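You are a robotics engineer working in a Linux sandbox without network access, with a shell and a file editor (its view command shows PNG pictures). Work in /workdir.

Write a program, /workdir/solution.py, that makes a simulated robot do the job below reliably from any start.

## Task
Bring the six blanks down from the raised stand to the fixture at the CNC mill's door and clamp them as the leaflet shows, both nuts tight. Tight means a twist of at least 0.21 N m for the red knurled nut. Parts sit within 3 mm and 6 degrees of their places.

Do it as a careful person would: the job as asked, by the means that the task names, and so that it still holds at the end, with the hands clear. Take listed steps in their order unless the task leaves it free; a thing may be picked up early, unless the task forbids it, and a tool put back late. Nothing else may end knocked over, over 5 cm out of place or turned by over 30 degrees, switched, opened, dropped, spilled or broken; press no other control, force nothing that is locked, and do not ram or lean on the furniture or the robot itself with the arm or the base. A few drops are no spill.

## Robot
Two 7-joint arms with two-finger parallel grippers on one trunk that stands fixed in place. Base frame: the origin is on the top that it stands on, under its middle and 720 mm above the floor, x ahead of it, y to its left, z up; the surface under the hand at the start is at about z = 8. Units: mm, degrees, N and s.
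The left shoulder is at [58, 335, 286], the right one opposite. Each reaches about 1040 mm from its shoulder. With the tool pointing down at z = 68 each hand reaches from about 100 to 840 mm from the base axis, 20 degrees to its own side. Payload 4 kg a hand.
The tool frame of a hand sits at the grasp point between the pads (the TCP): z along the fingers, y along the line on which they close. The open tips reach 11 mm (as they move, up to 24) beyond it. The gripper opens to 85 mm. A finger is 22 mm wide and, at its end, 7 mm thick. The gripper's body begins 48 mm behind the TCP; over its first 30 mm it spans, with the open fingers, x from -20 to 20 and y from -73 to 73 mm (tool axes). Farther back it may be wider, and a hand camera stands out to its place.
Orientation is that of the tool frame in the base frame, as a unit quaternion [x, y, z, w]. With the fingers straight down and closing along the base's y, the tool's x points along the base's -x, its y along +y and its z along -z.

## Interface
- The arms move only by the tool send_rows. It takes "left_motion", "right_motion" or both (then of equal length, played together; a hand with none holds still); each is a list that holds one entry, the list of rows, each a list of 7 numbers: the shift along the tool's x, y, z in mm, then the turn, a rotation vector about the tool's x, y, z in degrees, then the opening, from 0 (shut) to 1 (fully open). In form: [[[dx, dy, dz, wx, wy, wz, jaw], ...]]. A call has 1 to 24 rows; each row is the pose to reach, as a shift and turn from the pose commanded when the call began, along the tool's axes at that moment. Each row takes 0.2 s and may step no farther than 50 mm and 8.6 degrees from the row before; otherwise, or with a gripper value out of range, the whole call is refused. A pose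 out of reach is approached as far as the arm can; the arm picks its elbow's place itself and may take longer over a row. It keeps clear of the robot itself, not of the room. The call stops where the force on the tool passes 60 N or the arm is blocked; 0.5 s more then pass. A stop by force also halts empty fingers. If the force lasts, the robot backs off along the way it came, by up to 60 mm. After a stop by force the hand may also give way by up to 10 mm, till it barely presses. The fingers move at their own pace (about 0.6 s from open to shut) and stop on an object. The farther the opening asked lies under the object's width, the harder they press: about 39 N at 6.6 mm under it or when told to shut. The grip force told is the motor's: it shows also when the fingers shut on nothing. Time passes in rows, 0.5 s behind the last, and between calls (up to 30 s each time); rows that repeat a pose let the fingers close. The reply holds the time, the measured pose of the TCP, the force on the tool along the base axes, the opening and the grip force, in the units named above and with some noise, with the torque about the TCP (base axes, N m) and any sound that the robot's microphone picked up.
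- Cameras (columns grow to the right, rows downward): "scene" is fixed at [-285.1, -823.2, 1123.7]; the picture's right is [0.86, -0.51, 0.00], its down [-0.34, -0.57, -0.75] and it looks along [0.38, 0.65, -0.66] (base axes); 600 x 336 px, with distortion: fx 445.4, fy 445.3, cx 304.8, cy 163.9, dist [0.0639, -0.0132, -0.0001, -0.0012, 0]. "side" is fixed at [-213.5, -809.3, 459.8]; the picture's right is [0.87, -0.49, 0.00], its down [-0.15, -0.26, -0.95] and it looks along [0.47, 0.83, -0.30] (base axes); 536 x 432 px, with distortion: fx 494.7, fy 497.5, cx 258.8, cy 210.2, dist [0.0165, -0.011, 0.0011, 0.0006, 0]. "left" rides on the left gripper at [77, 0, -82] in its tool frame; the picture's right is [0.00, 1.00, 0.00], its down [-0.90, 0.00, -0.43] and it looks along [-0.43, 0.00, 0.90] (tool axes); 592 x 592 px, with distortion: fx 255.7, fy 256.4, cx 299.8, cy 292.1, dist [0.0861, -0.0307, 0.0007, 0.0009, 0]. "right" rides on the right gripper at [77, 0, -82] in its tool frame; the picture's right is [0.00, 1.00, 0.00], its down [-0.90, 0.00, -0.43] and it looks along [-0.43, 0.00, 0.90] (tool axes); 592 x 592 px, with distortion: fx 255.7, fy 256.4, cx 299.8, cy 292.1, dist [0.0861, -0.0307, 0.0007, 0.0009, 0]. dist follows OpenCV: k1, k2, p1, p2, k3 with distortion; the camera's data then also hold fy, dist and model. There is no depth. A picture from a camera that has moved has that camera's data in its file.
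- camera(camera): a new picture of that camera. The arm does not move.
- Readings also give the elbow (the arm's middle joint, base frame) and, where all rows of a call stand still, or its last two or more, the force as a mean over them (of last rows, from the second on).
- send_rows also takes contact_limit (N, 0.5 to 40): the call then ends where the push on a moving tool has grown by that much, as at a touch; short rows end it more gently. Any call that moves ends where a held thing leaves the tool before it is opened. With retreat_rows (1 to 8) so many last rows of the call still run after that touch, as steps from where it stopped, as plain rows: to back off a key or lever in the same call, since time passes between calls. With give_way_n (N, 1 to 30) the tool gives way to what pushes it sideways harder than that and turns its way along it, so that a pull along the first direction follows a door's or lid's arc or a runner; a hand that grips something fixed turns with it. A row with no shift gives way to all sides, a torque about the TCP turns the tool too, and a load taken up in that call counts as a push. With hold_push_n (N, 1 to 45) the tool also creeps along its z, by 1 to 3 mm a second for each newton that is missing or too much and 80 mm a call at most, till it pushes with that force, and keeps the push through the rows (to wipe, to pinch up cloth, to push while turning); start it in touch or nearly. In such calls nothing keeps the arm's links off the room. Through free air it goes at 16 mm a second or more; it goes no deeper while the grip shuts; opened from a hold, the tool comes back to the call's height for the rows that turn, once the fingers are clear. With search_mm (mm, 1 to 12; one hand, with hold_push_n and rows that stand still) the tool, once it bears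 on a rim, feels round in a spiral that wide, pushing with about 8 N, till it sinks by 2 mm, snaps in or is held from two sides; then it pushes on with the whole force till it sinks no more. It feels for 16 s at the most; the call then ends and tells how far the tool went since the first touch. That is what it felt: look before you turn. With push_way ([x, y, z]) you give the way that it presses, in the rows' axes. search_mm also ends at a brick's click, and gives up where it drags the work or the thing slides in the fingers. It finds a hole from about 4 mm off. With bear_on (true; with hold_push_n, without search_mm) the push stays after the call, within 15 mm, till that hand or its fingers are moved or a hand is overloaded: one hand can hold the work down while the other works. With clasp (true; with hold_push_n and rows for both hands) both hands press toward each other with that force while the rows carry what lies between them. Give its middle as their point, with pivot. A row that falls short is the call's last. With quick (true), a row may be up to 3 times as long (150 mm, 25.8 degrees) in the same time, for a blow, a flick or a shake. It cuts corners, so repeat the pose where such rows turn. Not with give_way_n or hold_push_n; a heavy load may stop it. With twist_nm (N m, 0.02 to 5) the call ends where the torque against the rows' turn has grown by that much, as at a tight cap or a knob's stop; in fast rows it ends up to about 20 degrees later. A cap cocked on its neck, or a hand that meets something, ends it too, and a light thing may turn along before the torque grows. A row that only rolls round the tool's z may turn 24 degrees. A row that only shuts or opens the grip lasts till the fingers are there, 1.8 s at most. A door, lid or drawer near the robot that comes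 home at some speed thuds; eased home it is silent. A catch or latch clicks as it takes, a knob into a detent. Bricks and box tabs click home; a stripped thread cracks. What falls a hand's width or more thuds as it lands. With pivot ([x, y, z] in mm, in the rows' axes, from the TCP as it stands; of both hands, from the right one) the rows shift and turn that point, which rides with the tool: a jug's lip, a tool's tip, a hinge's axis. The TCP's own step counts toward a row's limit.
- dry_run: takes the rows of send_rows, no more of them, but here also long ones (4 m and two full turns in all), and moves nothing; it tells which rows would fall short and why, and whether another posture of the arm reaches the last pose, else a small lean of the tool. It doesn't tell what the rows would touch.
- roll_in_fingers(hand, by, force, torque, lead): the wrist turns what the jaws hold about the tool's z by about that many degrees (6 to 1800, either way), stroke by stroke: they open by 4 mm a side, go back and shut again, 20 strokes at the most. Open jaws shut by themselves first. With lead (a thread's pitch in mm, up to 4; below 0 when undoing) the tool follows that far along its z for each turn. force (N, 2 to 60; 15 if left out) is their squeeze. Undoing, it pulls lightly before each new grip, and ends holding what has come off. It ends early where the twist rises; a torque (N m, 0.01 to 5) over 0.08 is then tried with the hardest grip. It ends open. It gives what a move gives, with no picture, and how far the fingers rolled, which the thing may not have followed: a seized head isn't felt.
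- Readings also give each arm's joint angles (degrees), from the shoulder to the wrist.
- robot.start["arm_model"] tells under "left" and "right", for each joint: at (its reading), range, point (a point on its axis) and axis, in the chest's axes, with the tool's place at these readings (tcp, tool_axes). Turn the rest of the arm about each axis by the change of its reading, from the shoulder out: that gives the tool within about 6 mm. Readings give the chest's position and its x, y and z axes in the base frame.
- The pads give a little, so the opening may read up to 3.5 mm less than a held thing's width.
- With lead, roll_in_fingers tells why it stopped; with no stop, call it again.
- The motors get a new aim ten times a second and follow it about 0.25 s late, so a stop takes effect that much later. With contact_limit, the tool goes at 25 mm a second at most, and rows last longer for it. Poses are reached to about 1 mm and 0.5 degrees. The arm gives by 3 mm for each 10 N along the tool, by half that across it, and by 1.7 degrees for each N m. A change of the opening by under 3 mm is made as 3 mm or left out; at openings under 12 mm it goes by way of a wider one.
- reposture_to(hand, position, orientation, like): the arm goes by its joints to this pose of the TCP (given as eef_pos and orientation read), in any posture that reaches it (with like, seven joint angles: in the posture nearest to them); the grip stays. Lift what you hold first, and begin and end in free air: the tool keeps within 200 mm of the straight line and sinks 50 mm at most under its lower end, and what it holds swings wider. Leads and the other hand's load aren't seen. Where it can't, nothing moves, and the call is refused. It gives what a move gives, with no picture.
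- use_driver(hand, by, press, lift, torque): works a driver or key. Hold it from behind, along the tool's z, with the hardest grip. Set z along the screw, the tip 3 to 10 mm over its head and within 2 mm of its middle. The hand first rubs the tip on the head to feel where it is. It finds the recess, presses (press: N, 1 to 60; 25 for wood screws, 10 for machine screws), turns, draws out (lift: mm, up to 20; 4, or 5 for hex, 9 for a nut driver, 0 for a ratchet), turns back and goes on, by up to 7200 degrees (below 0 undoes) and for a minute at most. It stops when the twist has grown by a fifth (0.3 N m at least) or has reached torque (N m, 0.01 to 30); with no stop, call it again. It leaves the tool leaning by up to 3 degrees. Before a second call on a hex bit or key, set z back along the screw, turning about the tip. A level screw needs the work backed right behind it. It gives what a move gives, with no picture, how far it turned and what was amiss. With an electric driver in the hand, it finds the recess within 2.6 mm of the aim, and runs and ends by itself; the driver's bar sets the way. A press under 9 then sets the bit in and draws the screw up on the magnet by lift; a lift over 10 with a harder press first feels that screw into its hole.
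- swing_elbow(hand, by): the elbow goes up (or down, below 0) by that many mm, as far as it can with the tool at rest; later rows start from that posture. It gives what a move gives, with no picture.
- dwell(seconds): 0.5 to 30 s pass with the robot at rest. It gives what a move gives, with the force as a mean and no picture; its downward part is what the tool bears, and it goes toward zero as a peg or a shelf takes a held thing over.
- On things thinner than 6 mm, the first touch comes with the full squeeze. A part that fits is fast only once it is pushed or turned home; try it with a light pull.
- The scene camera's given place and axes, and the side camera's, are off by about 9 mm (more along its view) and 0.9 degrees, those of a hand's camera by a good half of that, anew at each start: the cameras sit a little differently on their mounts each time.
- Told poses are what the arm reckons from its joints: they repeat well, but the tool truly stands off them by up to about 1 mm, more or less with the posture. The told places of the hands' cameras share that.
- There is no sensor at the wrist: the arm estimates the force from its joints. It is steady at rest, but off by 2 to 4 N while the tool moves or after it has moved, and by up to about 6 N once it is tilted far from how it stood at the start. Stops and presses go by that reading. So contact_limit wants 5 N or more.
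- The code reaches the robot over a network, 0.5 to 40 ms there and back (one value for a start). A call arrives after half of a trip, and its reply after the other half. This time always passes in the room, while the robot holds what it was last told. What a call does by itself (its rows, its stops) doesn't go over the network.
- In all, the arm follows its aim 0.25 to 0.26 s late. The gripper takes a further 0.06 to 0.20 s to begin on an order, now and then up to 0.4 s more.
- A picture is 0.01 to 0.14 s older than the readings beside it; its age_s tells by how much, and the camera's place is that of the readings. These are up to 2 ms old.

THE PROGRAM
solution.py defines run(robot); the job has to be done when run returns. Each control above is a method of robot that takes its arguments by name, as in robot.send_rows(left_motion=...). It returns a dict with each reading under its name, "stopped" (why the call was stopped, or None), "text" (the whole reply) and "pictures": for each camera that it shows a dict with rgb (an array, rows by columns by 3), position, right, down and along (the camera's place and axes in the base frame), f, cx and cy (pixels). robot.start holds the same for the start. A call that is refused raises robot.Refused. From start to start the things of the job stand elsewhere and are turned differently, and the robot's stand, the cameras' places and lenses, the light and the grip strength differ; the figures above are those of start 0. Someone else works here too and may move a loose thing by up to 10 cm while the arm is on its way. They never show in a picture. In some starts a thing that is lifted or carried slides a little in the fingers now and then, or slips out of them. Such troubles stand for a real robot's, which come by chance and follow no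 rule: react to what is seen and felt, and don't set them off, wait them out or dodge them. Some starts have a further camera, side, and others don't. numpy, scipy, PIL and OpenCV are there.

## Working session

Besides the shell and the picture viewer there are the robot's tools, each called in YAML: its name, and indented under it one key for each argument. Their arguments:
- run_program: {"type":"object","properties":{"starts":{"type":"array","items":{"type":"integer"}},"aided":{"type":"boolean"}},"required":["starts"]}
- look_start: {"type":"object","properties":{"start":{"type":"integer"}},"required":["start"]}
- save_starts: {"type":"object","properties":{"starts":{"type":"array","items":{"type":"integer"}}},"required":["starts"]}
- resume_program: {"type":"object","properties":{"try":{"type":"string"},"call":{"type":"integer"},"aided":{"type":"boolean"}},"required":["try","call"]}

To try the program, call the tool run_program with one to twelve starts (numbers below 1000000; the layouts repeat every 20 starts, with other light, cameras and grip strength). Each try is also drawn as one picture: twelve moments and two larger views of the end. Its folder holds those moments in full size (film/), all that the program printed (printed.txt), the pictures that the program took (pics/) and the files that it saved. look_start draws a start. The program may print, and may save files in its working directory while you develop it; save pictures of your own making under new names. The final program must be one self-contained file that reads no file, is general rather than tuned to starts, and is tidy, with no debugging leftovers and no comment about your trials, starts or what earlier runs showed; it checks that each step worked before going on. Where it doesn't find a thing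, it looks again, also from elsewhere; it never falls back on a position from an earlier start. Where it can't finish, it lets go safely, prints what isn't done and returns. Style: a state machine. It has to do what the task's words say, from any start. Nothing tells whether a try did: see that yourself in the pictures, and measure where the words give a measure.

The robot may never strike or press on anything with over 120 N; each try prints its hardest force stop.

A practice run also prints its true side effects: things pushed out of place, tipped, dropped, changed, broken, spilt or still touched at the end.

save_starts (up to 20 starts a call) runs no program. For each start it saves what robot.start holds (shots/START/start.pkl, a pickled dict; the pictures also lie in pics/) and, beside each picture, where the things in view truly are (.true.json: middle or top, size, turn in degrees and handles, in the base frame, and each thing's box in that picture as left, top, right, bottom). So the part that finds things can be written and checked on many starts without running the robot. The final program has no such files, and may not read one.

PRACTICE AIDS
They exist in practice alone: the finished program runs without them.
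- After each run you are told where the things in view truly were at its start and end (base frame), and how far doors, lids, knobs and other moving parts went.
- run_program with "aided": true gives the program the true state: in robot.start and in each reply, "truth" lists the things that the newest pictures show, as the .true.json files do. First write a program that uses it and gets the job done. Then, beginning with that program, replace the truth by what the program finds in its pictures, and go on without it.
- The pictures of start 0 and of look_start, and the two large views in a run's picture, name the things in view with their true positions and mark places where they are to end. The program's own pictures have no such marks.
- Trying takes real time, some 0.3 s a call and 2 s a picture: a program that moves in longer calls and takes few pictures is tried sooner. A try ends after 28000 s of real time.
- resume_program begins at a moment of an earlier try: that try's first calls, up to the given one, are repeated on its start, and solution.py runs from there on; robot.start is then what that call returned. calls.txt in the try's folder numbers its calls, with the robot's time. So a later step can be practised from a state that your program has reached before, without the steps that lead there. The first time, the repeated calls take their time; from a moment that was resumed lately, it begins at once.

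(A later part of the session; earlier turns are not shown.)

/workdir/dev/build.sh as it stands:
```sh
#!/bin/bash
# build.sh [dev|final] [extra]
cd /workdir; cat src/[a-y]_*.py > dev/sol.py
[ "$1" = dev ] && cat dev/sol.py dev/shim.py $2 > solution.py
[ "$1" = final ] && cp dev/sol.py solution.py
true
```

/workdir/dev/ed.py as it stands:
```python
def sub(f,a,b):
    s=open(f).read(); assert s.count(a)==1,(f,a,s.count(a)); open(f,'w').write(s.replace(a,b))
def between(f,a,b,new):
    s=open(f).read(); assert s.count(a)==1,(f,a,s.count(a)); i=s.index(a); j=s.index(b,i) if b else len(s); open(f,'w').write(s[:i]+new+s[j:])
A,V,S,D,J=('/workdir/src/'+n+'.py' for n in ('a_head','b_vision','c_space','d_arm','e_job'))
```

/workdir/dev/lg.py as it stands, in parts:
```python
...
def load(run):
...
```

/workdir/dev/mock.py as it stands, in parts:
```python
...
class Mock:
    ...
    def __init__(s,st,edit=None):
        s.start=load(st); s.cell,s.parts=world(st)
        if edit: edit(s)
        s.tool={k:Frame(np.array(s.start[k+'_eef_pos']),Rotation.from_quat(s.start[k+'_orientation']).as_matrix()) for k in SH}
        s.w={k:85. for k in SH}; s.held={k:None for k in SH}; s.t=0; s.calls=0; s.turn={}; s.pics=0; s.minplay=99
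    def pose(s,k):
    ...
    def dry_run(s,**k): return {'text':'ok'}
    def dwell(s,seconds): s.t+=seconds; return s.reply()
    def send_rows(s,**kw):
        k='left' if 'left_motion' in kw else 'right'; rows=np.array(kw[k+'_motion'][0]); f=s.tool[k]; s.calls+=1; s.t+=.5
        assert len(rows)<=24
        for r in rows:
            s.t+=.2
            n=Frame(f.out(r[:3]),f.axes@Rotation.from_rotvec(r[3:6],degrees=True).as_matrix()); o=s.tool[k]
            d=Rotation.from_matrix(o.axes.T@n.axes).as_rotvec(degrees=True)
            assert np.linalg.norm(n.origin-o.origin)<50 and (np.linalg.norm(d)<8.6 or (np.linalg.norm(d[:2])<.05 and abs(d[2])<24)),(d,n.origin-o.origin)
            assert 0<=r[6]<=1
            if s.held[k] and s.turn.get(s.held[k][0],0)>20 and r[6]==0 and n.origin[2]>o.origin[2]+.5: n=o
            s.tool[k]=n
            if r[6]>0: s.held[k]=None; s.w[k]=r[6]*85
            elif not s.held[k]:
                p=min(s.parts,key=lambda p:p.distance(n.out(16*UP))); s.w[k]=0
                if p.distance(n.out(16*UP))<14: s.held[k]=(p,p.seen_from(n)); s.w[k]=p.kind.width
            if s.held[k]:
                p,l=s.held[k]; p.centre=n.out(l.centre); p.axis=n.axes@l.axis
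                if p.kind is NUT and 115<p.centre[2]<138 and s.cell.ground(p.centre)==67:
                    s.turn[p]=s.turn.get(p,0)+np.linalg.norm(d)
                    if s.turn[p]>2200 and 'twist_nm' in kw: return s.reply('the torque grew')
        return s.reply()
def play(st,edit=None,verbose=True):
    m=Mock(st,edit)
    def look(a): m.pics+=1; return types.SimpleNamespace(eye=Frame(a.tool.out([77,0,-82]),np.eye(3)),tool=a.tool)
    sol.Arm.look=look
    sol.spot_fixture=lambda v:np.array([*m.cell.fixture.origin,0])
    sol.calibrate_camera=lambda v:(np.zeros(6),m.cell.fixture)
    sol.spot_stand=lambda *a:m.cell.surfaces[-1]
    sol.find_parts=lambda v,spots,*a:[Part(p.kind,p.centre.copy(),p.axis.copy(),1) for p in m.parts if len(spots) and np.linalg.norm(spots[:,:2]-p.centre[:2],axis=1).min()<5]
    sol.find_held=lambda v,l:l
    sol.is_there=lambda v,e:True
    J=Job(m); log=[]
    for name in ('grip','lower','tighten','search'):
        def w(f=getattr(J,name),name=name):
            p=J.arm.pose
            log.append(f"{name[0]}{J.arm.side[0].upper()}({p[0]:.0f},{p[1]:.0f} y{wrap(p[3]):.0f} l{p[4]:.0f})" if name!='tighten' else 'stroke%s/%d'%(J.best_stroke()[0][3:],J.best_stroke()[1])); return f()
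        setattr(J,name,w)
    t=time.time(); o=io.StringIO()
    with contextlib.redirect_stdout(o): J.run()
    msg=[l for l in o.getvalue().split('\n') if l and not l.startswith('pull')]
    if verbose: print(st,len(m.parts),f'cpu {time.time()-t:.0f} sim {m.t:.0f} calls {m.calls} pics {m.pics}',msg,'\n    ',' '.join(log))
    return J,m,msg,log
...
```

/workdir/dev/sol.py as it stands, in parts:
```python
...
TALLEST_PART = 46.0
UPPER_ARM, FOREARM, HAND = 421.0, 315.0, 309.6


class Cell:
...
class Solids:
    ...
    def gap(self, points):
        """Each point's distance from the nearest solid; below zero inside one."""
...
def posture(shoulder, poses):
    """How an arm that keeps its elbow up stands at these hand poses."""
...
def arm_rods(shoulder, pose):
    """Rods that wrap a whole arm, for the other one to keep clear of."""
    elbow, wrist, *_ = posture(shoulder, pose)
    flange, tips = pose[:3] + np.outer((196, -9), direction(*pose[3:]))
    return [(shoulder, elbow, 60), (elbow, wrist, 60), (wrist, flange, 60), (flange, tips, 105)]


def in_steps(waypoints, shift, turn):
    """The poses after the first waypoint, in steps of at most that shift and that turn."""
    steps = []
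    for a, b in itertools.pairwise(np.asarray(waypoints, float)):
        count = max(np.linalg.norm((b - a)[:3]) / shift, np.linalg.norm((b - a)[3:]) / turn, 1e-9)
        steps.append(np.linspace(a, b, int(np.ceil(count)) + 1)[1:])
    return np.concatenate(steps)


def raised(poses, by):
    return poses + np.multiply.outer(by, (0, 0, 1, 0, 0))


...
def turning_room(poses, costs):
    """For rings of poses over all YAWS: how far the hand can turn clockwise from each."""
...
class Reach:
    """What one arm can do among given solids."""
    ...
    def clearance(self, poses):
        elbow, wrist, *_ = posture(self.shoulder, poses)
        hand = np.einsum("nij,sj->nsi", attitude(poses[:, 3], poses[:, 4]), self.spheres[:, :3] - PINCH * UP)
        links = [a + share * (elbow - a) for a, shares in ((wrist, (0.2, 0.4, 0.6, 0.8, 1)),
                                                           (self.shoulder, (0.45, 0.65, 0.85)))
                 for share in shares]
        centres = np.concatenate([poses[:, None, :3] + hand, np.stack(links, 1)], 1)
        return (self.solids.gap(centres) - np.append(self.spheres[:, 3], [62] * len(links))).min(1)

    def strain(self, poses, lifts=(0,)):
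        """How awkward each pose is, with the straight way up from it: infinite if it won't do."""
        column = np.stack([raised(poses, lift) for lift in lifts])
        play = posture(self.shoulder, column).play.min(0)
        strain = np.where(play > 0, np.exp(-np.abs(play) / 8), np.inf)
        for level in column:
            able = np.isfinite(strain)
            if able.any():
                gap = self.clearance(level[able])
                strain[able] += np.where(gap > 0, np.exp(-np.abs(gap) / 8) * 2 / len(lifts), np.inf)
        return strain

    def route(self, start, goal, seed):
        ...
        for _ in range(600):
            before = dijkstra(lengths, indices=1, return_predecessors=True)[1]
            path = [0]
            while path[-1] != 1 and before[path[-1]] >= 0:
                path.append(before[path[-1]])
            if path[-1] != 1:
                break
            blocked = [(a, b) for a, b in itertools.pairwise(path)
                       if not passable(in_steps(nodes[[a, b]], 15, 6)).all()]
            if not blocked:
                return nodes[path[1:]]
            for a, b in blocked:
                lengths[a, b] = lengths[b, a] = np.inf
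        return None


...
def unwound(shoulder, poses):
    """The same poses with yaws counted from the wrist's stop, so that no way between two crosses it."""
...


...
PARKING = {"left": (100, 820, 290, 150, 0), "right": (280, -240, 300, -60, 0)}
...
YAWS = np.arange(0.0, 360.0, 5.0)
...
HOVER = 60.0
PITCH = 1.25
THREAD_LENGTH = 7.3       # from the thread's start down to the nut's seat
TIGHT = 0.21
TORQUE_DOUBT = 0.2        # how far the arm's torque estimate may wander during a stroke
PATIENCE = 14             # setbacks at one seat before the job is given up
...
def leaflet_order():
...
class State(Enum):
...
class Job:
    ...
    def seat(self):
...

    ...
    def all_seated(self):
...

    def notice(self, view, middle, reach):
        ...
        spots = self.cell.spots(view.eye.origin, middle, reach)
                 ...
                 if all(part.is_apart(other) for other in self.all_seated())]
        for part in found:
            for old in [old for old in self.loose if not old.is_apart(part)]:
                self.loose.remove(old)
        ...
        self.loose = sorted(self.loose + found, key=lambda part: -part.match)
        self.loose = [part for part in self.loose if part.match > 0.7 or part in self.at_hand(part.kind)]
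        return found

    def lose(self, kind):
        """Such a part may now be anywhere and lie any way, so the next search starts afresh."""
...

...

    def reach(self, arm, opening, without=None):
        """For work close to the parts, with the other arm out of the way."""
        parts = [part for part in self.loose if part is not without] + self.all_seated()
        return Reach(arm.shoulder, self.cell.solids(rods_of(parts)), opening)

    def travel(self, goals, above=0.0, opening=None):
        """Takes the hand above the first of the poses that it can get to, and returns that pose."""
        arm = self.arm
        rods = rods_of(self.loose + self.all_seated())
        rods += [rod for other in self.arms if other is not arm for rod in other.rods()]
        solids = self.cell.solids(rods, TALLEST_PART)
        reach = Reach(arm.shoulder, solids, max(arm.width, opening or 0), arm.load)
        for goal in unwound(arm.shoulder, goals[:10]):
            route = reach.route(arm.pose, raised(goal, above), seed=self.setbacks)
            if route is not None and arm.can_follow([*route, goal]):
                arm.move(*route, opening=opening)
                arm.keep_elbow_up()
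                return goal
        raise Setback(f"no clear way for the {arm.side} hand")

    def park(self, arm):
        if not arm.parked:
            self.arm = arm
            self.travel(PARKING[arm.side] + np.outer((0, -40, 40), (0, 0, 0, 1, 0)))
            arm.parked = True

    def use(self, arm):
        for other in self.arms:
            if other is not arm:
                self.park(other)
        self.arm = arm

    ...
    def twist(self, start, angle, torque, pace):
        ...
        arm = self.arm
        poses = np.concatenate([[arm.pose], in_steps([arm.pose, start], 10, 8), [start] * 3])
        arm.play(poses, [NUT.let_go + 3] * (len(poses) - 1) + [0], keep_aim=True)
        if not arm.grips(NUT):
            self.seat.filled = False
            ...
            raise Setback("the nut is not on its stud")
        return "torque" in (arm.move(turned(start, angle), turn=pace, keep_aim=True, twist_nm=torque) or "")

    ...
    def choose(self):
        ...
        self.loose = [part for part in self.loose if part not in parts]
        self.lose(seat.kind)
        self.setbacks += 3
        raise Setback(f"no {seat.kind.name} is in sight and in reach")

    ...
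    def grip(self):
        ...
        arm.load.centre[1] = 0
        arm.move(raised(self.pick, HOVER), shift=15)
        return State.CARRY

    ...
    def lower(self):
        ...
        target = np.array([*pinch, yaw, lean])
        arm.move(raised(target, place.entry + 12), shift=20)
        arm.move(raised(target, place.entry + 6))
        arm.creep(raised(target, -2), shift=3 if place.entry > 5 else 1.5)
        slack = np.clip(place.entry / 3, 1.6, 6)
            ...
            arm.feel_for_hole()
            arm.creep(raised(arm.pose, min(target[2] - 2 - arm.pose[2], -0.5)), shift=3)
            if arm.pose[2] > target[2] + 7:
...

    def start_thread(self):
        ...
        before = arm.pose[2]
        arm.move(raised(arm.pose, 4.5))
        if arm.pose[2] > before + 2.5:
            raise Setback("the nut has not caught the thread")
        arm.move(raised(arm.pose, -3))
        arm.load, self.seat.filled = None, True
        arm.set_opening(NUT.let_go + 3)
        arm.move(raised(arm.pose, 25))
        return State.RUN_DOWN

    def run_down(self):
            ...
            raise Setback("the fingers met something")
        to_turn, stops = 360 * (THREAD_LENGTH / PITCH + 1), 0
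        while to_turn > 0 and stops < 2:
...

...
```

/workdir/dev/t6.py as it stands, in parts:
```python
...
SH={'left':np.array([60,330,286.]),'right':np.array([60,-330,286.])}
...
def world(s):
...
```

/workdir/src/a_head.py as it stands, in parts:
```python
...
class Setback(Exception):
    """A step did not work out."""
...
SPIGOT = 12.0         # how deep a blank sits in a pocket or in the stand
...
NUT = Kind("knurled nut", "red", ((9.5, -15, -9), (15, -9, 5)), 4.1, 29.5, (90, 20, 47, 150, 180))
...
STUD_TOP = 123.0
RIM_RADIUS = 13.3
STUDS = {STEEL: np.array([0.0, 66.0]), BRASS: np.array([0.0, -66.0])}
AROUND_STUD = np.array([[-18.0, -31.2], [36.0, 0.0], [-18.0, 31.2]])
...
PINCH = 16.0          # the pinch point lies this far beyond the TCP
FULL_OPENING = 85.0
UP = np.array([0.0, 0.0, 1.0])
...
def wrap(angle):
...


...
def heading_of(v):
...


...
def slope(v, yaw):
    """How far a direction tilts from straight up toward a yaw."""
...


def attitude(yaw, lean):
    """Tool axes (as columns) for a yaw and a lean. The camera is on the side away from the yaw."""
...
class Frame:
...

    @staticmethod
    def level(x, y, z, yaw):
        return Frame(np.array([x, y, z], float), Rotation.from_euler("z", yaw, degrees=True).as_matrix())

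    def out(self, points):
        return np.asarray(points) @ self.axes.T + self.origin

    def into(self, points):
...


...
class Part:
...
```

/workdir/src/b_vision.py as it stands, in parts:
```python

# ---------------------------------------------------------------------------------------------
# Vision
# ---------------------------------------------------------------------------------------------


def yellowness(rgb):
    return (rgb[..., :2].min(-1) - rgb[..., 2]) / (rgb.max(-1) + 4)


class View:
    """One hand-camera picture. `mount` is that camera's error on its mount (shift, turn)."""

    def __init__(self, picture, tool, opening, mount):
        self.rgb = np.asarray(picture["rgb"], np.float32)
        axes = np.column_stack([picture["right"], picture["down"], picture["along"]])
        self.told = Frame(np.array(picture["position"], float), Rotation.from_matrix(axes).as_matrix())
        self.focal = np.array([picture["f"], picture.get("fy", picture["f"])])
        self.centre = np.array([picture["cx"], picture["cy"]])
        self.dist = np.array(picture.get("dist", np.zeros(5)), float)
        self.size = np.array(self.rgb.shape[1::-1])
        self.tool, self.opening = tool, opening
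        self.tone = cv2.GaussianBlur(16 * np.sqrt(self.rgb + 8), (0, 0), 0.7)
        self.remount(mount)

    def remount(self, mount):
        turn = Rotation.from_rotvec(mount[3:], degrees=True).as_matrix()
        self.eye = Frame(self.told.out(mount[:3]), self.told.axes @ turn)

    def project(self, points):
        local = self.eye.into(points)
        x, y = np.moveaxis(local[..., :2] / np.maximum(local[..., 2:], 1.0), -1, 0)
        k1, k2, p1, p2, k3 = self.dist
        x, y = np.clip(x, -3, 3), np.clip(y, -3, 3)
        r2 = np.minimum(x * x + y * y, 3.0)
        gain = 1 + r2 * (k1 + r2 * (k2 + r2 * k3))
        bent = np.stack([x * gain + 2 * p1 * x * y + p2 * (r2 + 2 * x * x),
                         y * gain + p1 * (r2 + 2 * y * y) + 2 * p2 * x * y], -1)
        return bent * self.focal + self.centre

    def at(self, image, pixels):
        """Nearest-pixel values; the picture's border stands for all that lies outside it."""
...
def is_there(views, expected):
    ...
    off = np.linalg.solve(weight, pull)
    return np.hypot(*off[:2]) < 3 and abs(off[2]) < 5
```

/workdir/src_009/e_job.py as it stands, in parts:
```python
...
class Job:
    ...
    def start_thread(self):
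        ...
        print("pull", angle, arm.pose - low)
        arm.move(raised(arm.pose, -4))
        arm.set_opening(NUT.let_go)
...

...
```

```bash
cd /workdir/dev; cat > e12.py <<'EOF'
from ed import *
sub(A,'''    def out(self, points):''','''    @staticmethod
    def of_tool(pose):
        axes = attitude(*pose[3:])
        return Frame(pose[:3] - PINCH * axes[:, 2], axes)

    def out(self, points):''')
sub(V,'''    return np.hypot(*off[:2]) < 3 and abs(off[2]) < 5''','''    return np.hypot(*off[:2]) < 4 and -9 < off[2] < 0.7 * (THREAD_LENGTH if expected.kind is NUT else SPIGOT)''')
sub(J,'''PITCH = 1.25
THREAD_LENGTH = 7.3       # from the thread's start down to the nut's seat
''','')
sub(A,'RIM_RADIUS = 13.3\n','''PITCH = 1.25
THREAD_LENGTH = 7.3   # from the thread's start down to the nut's seat
RIM_RADIUS = 13.3
''')
sub(S,'[(shoulder, elbow, 60), (elbow, wrist, 60), (wrist, flange, 60), (flange, tips, 105)]','[(shoulder, elbow, 80), (elbow, wrist, 70), (wrist, flange, 70), (flange, tips, 105)]')
between(S,'        links = [a + share','    def strain','''        links = [(end + share * (elbow - end), 62 + ELBOW_STRAY * share)
                 for end, shares in ((wrist, (0.2, 0.4, 0.6, 0.8, 1)), (self.shoulder, (0.45, 0.65, 0.85)))
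                 for share in shares]
        points, radii = zip(*links)
        centres = np.concatenate([poses[:, None, :3] + hand, np.stack(points, 1)], 1)
        return (self.solids.gap(centres) - np.append(self.spheres[:, 3], radii)).min(1)

''')
sub(S,'UPPER_ARM, FOREARM, HAND = 421.0, 315.0, 309.6\n','UPPER_ARM, FOREARM, HAND = 421.0, 315.0, 309.6\nELBOW_STRAY = 30.0        # extra room for an elbow, which wanders while the hand moves straight\n')
open(D,'w').write('''

# ---------------------------------------------------------------------------------------------
# An arm
# ---------------------------------------------------------------------------------------------

HOP = np.array([24, 20, 24, 24, 36, 24, 60])   # how far each joint may turn between two points of a route


class Arm:
    def __init__(self, robot, side):
        self.robot, self.side = robot, side
        chest = Frame(np.array(robot.start["chest position"]), np.array(robot.start["chest axes"]).T)
        model = robot.start["arm_model"][side]
        self.shoulder = chest.out([*model["point"][0][:2], model["point"][1][2]])
        self.senses = np.resize((-np.sign(model["axis"][0][2]), 1), 7)    # the arms are mirror images
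        self.mount = np.zeros(6)
        self.fixture = None    # as this arm's own camera and joints place it
        self.load = None       # the part in the fingers, in the tool frame
        self.read(robot.start)
        self.opening = min(self.width, FULL_OPENING)

    def read(self, reply):
        position, orientation, self.width = (
            reply[f"{self.side}_{name}"] for name in ("eef_pos", "orientation", "width"))
        self.tool = Frame(np.array(position, float), Rotation.from_quat(orientation).as_matrix())

    @property
    def pose(self):
        yaw = heading_of(self.tool.axes[:, 1]) - 90
        return unwound(self.shoulder, [*self.tool.out(PINCH * UP), yaw, slope(-self.tool.axes[:, 2], yaw)])

    def grips(self, kind):
        return -4.5 < self.width - kind.width < 3

    def view(self, reply):
        return View(reply["pictures"][self.side], self.tool, self.width, self.mount)

    def look(self):
        return self.view(self.robot.camera(camera=self.side))

    def check_move(self, reply, pose, may_stop=False):
        self.read(reply)
        if self.load and not self.grips(self.load.kind):
            raise Setback(f"the {self.load.kind.name} slipped")
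        marks = 50 * np.eye(3)
        miss = np.linalg.norm(Frame.of_tool(pose).out(marks) - self.tool.out(marks), axis=1).max()
        if not may_stop and (reply["stopped"] or miss > 8):
            raise Setback(f"the {self.side} hand did not get to its aim")

    def follow(self, route):
        """Goes along a route by the joints, in short hops: on long straight moves the elbow strays."""
        for leg in itertools.pairwise([self.pose, *route]):
            poses = np.linspace(*leg, 61)
            joints = posture(self.shoulder, poses).joints
            way = np.cumsum(np.abs(np.diff(joints, axis=0) / HOP).max(1) + 1e-6)
            for stop in 1 + np.searchsorted(way, np.linspace(0, way[-1], int(way[-1]) + 2)[1:]):
                aim = Frame.of_tool(poses[stop])
                reply = self.robot.reposture_to(
                    hand=self.side, position=aim.origin.tolist(), like=(joints[stop] * self.senses).tolist(),
                    orientation=Rotation.from_matrix(aim.axes).as_quat().tolist())
                self.check_move(reply, poses[stop])

    def play(self, poses, opening=None, **limits):
        """Runs the poses as rows and returns why they were stopped, if they were."""
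        openings = np.broadcast_to(self.opening if opening is None else opening, len(poses))
        for batch in np.array_split(np.arange(len(poses)), -(-len(poses) // 24)):
            axes = attitude(poses[batch, 3], poses[batch, 4])
            shifts = self.tool.into(poses[batch, :3] - PINCH * axes[..., 2])
            turns = Rotation.from_matrix(self.tool.axes.T @ axes).as_rotvec(degrees=True)
            rows = np.column_stack([shifts, turns, openings[batch] / FULL_OPENING])
            reply = self.robot.send_rows(**{f"{self.side}_motion": [rows.tolist()]}, **limits)
            self.opening = openings[batch[-1]]
            self.check_move(reply, poses[batch[-1]], may_stop=bool(limits))
            if reply["stopped"]:
                break
        return reply["stopped"]

    def move(self, pose, shift=15, turn=7, **limits):
        steps = in_steps(self.pose, pose, shift, turn)
        return self.play(np.concatenate([steps, steps[-1:]]), **limits)

    def creep(self, pose, shift=4):
        """Goes slowly toward a pose till the hand meets something; returns the way left."""
        self.move(pose, shift, contact_limit=12)
        return np.linalg.norm(self.pose[:3] - pose[:3])

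    def set_opening(self, opening):
        if abs(opening - self.opening) > 1:
            self.play(np.array([self.pose] * 2), opening)

    def shut_at(self, pose):
        """Goes to a pose and shuts on a fixed thing. That may pull the hand a little aside, but
        the next rows still count from the pose that was asked."""
        poses = np.concatenate([in_steps(self.pose, pose, 10, 8), [pose] * 3])
        self.play(poses, [self.opening] * (len(poses) - 1) + [0])
        self.tool = Frame.of_tool(pose)

    def feel_for_hole(self):
        down = -UP @ self.tool.axes
        self.play(np.array([self.pose] * 2), hold_push_n=10, search_mm=5, push_way=down.tolist())
''')
between(S,'def in_steps(','def raised','''def in_steps(start, goal, shift, turn):
    """The poses after the start, in steps of at most that shift and that turn."""
    count = max(np.linalg.norm((goal - start)[:3]) / shift, np.linalg.norm((goal - start)[3:]) / turn)
    return np.linspace(start, goal, int(count) + 2)[1:]


''')
sub(S,'in_steps(nodes[[a, b]], 15, 6)','in_steps(nodes[a], nodes[b], 15, 6)')
# ---- job
between(J,'        for part in found:\n','        self.loose = [part for part in self.loose if part.match > 0.7','''        known = sorted(self.loose + found, key=lambda part: -part.match)
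        self.loose = [part for rank, part in enumerate(known) if all(map(part.is_apart, known[:rank]))]
''')
between(J,'    def reach(self','    def use(self','''    def reach(self, arm, opening, without=None):
        """For work close to the parts, with the other arm parked."""
        other = self.partner(arm)
        parts = [part for part in self.loose if part is not without] + self.all_seated()
        rods = arm_rods(other.shoulder, np.array(PARKING[other.side], float))
        return Reach(arm.shoulder, self.cell.solids(parts, rods), opening)

    def travel(self, goals, above=0.0, opening=None):
        """Takes the hand above the first of the poses that it can get to, and returns that pose."""
        arm, other = self.arm, self.partner(self.arm)
        solids = self.cell.solids(self.loose + self.all_seated(), arm_rods(other.shoulder, other.pose), TALLEST_PART)
        reach = Reach(arm.shoulder, solids, min(arm.width, opening or FULL_OPENING), arm.load)
        for goal in unwound(arm.shoulder, goals[:10]):
            route = reach.route(arm.pose, raised(goal, above), seed=self.setbacks)
            if route is not None:
                arm.set_opening(min(arm.opening, opening or FULL_OPENING))
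                arm.follow(route)
                arm.set_opening(opening or arm.opening)
                return goal
        raise Setback(f"no clear way for the {arm.side} hand")

    def park(self, arm):
        if np.linalg.norm(arm.pose[:3] - PARKING[arm.side][:3]) > 10:
            self.arm = arm
            yaws = arm.pose[3] + np.array(sorted(YAWS[::6] - 180, key=abs))
            self.travel([(*PARKING[arm.side][:3], yaw, 0) for yaw in yaws])

''')
sub(J,'''        for other in self.arms:
            if other is not arm:
                self.park(other)
''','''        self.park(self.partner(arm))
''')
sub(J,'    def reach(self','''    def partner(self, arm):
        return self.arms[arm is self.arms[0]]

    def reach(self''')
between(J,'        poses = np.concatenate([[arm.pose], in_steps','        if not arm.grips(NUT)','''        arm.set_opening(NUT.let_go + 3)
        arm.shut_at(start)
''')
sub(J,'keep_aim=True, twist_nm','twist_nm')
s=open(J).read().replace(', shift=15)',')').replace(', shift=20)',')'); open(J,'w').write(s)
sub(J,'360 * (THREAD_LENGTH / PITCH + 1)','2 * 360 * THREAD_LENGTH / PITCH')
sub(J,'''        self.lose(seat.kind)
        self.setbacks += 3''','''        if self.viewpoints != []:
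            return State.SEARCH
        self.lose(seat.kind)
        self.setbacks += 3''')
sub(J,'raised(target, -2), shift','raised(target, -3), shift')
sub(J,'target[2] - 2 - arm.pose[2]','target[2] - 3 - arm.pose[2]')
sub(J,'raised(arm.pose, 4.5)','raised(arm.pose, 6.5)')
sub(J,'raised(arm.pose, -3))','raised(arm.pose, -4))')
sub('mock.py','''    def dwell(''','''    def reposture_to(s,hand,position,orientation,like):
        from k3 import fk
        k=hand; q0=posture(SH[k],s.pose(k)).joints*(1 if k=='left' else np.array([-1,1,-1,1,-1,1,-1])); p0=s.pose(k)
        n=s.tool[k]=Frame(np.array(position),Rotation.from_quat(orientation).as_matrix()); s.calls+=1; s.hops+=1
        dt=.6+np.abs(like-q0).max()*.05; s.t+=dt; s.trep+=dt
        assert np.linalg.norm(fk(SH[k],k[0],like)[2]-s.pose(k)[:3])<2
        mid=fk(SH[k],k[0],(q0+like)/2)[2]; a,b=p0[:3],s.pose(k)[:3]; u=np.clip((mid-a)@(b-a)/((b-a)@(b-a)+1e-9),0,1)
        s.dev.append(np.linalg.norm(a+u*(b-a)-mid))
        if s.held[k]: p,l=s.held[k]; p.centre=n.out(l.centre); p.axis=n.axes@l.axis
        return s.reply()
    def dwell(''')
sub('mock.py','s.minplay=99','s.dev=[]; s.hops=0; s.trep=0')
sub('mock.py',"pics {m.pics}'","pics {m.pics} hops {m.hops} {m.trep:.0f}s dev {np.percentile(m.dev,[50,95,100]).round()}'")
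sub('mock.py',"assert len(rows)<=24","assert len(rows)<=24 and np.abs(rows).max()<400")
EOF
python3 e12.py && bash build.sh && (python3 mock.py 0 9 & python3 mock.py 5 3; wait)
```

```text
5 10 cpu 19 sim 807 calls 420 pics 50 hops 143 272s dev [ 3.  8. 11.] ['The fixture is loaded and both nuts are tight.'] 
     gL(204,643 y-50 l25) lL(195,335 y-50 l25) gL(204,507 y-50 l25) lL(249,366 y-55 l25) gL(276,575 y120 l25) lL(195,397 y85 l25) gL(276,643 y170 l25) lL(195,203 y-110 l25) gL(204,575 y-60 l25) lL(249,234 y-70 l25) gL(276,507 y-70 l20) lL(195,265 y-65 l20) gR(200,-41 y-50 l25) lR(213,366 y-60 l25) gR(361,107 y-180 l45) lR(213,234 y-150 l45) gR(140,92 y-40 l25) lR(213,366 y-40 l25) stroke[335.  20.]/85 gR(247,79 y-60 l25) lR(213,234 y-50 l25) stroke[330.   0.]/150
3 10 cpu 16 sim 799 calls 435 pics 50 hops 128 233s dev [ 3.  9. 14.] ['The fixture is loaded and both nuts are tight.'] 
     gL(204,693 y-40 l25) lL(195,385 y-35 l25) gL(204,557 y-50 l25) lL(249,416 y-55 l25) gL(276,625 y120 l25) lL(195,447 y105 l25) gL(276,693 y-180 l25) lL(195,253 y-90 l25) gL(204,625 y-60 l25) lL(249,284 y-70 l25) gL(276,557 y-90 l25) lL(195,315 y-60 l25) gL(262,184 y-90 l25) lL(213,416 y-35 l25) gR(151,14 y-50 l25) lR(213,284 y-60 l25) gR(153,104 y-50 l25) lR(213,416 y-50 l25) stroke[320.  30.]/60 gR(79,165 y-40 l25) lR(213,284 y-40 l25) stroke[260.   0.]/150
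0 10 cpu 72 sim 780 calls 399 pics 50 hops 155 279s dev [ 3.  9. 13.] ['The fixture is loaded and both nuts are tight.'] 
     gR(204,457 y-80 l25) lR(195,285 y-80 l25) gL(204,593 y-40 l25) lL(249,316 y-65 l25) gL(276,525 y120 l25) lL(195,347 y60 l25) gL(276,593 y160 l25) lL(195,153 y-130 l25) gR(276,457 y-110 l25) lR(249,184 y-180 l25) gL(204,525 y-20 l20) lL(195,215 y-70 l20) gL(287,87 y-90 l25) lL(213,316 y-60 l25) gL(152,88 y-120 l25) lL(213,184 y-120 l25) gR(299,-152 y-70 l25) lR(213,316 y-35 l25) stroke[262.   0.]/150 gR(65,89 y20 l20) lR(213,184 y20 l20) stroke[330.   0.]/150
9 10 cpu 11 sim 828 calls 445 pics 50 hops 138 262s dev [ 3.  9. 14.] ['The fixture is loaded and both nuts are tight.'] 
     gL(204,693 y-40 l25) lL(195,385 y-35 l25) gL(204,557 y-50 l25) lL(249,416 y-55 l25) gL(276,625 y120 l25) lL(195,447 y105 l25) gL(276,693 y-180 l25) lL(195,253 y-90 l25) gL(204,625 y-60 l25) lL(249,284 y-70 l25) gL(276,557 y-90 l25) lL(195,315 y-60 l25) gR(169,29 y-60 l25) lR(213,416 y-60 l25) gR(379,8 y-180 l25) lR(213,284 y-135 l25) gR(164,161 y-50 l25) lR(213,416 y-50 l25) stroke[320.  30.]/60 gR(24,83 y40 l20) lR(213,284 y5 l20) stroke[260.   0.]/150
```

```bash
cd /workdir/dev; cat > k4.py <<'EOF'
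from t6 import *
for s in (3,5,0):
  c,P=world(s)
  seated=[Part(p.kind,c.fixture.out(p.centre-(7.3 if p.kind is NUT else 0)*UP),UP) for p in leaflet_order()]
  for st in STUDS.values():
    for side,park in (('right',(100,820,290)),('right',(-80,820,290)),('right',(-200,780,290)),('right',(-260,820,290)),('left',(280,-240,300))):
        o='left' if side=='right' else 'right'
        if st[1]<0 and park[0]<0: continue
        R=Reach(SH[side],c.solids(seated,arm_rods(SH[o],np.array([*park,0,0.]))),NUT.opening)
        poses=unwound(SH[side],[(*c.fixture.out([*st,128]),y,l) for l in (0,5,10,15,20,25,30) for y in YAWS])
        cost=R.strain(poses); room=turning_room(poses,np.where(cost<cost.min()+.5,cost,np.inf)).reshape(7,-1)
        print(s,st[1],side,park,'min %.2f'%cost.min(),[(int(r.max()),int(wrap(YAWS[r.argmax()]))) for r in room])
EOF
python3 k4.py; python3 - <<'EOF'
import cv2,glob,numpy as np
f=sorted(glob.glob('/workdir/runs/010_start29/film/*'))
a=cv2.imread(f[-1]); b=cv2.imread('/workdir/shots/0/pics/000_side.png'); c=cv2.imread('/workdir/shots/0/pics/000_scene.png'); d=cv2.imread('/workdir/shots/0/pics/000_left.png')
im=np.zeros((930,1200,3),np.uint8); im[:a.shape[0],:a.shape[1]]=a; im[:336,600:]=c; im[340:772,:536]=b; im[338:,600:1192]=d
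cv2.imwrite('/workdir/v/room.png',im)
EOF
```

```text
3 66.0 right (100, 820, 290) min 0.74 [(0, 0), (0, 0), (0, 0), (30, -65), (50, -50), (55, -45), (60, -40)]
3 66.0 right (-80, 820, 290) min 0.74 [(0, 0), (0, 0), (0, 0), (45, -65), (55, -50), (60, -45), (60, -40)]
3 66.0 right (-200, 780, 290) min 0.74 [(0, 0), (0, 0), (0, 0), (55, -65), (60, -50), (60, -45), (60, -40)]
3 66.0 right (-260, 820, 290) min 0.74 [(0, 0), (0, 0), (0, 0), (65, -65), (60, -50), (60, -45), (65, -40)]
3 66.0 left (280, -240, 300) min 0.87 [(0, 0), (0, 0), (40, 10), (50, 5), (55, 110), (55, 115), (55, 120)]
3 -66.0 right (100, 820, 290) min 0.73 [(190, -80), (200, -70), (230, 60), (185, 30), (160, 15), (115, -25), (50, -45)]
3 -66.0 left (280, -240, 300) min 0.92 [(0, 0), (0, 0), (20, 20), (40, 45), (45, 55), (45, -50), (50, -55)]
5 66.0 right (100, 820, 290) min 0.73 [(0, 0), (45, -60), (65, -45), (80, -30), (85, -25), (85, -25), (70, -40)]
5 66.0 right (-80, 820, 290) min 0.73 [(0, 0), (100, -55), (95, -35), (90, -30), (90, -25), (85, -25), (70, -40)]
5 66.0 right (-200, 780, 290) min 0.73 [(0, 0), (105, -50), (110, -35), (90, -30), (90, -25), (85, -25), (75, -40)]
5 66.0 right (-260, 820, 290) min 0.73 [(0, 0), (105, -50), (110, -35), (90, -30), (90, -25), (90, -25), (80, -40)]
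5 66.0 left (280, -240, 300) min 0.94 [(0, 0), (0, 0), (20, 50), (40, 75), (45, 85), (40, 95), (40, 100)]
5 -66.0 right (100, 820, 290) min 0.72 [(330, 60), (330, 60), (330, 60), (255, 60), (240, 60), (145, -25), (45, -125)]
5 -66.0 left (280, -240, 300) min 0.86 [(0, 0), (10, -50), (50, -50), (55, 45), (55, 50), (55, -65), (55, -70)]
0 66.0 right (100, 820, 290) min 0.73 [(195, -75), (90, -75), (105, -35), (135, 5), (130, 0), (100, -25), (85, -40)]
0 66.0 right (-80, 820, 290) min 0.73 [(195, -75), (200, -70), (140, -15), (140, 5), (130, 0), (105, -25), (90, -40)]
0 66.0 right (-200, 780, 290) min 0.73 [(200, -70), (200, -70), (140, -15), (140, 5), (130, 0), (105, -25), (95, -40)]
0 66.0 right (-260, 820, 290) min 0.73 [(200, -70), (210, -60), (150, -15), (150, 5), (140, 0), (110, -25), (95, -40)]
0 66.0 left (280, -240, 300) min 0.95 [(0, 0), (0, 0), (10, -25), (35, 50), (45, -30), (50, -35), (50, -40)]
0 -66.0 right (100, 820, 290) min 0.72 [(330, 60), (325, 55), (325, 55), (325, 55), (265, 55), (75, -120), (60, -130)]
0 -66.0 left (280, -240, 300) min 0.79 [(330, -60), (80, 55), (75, 50), (75, -65), (70, 55), (65, -75), (65, -80)]
```

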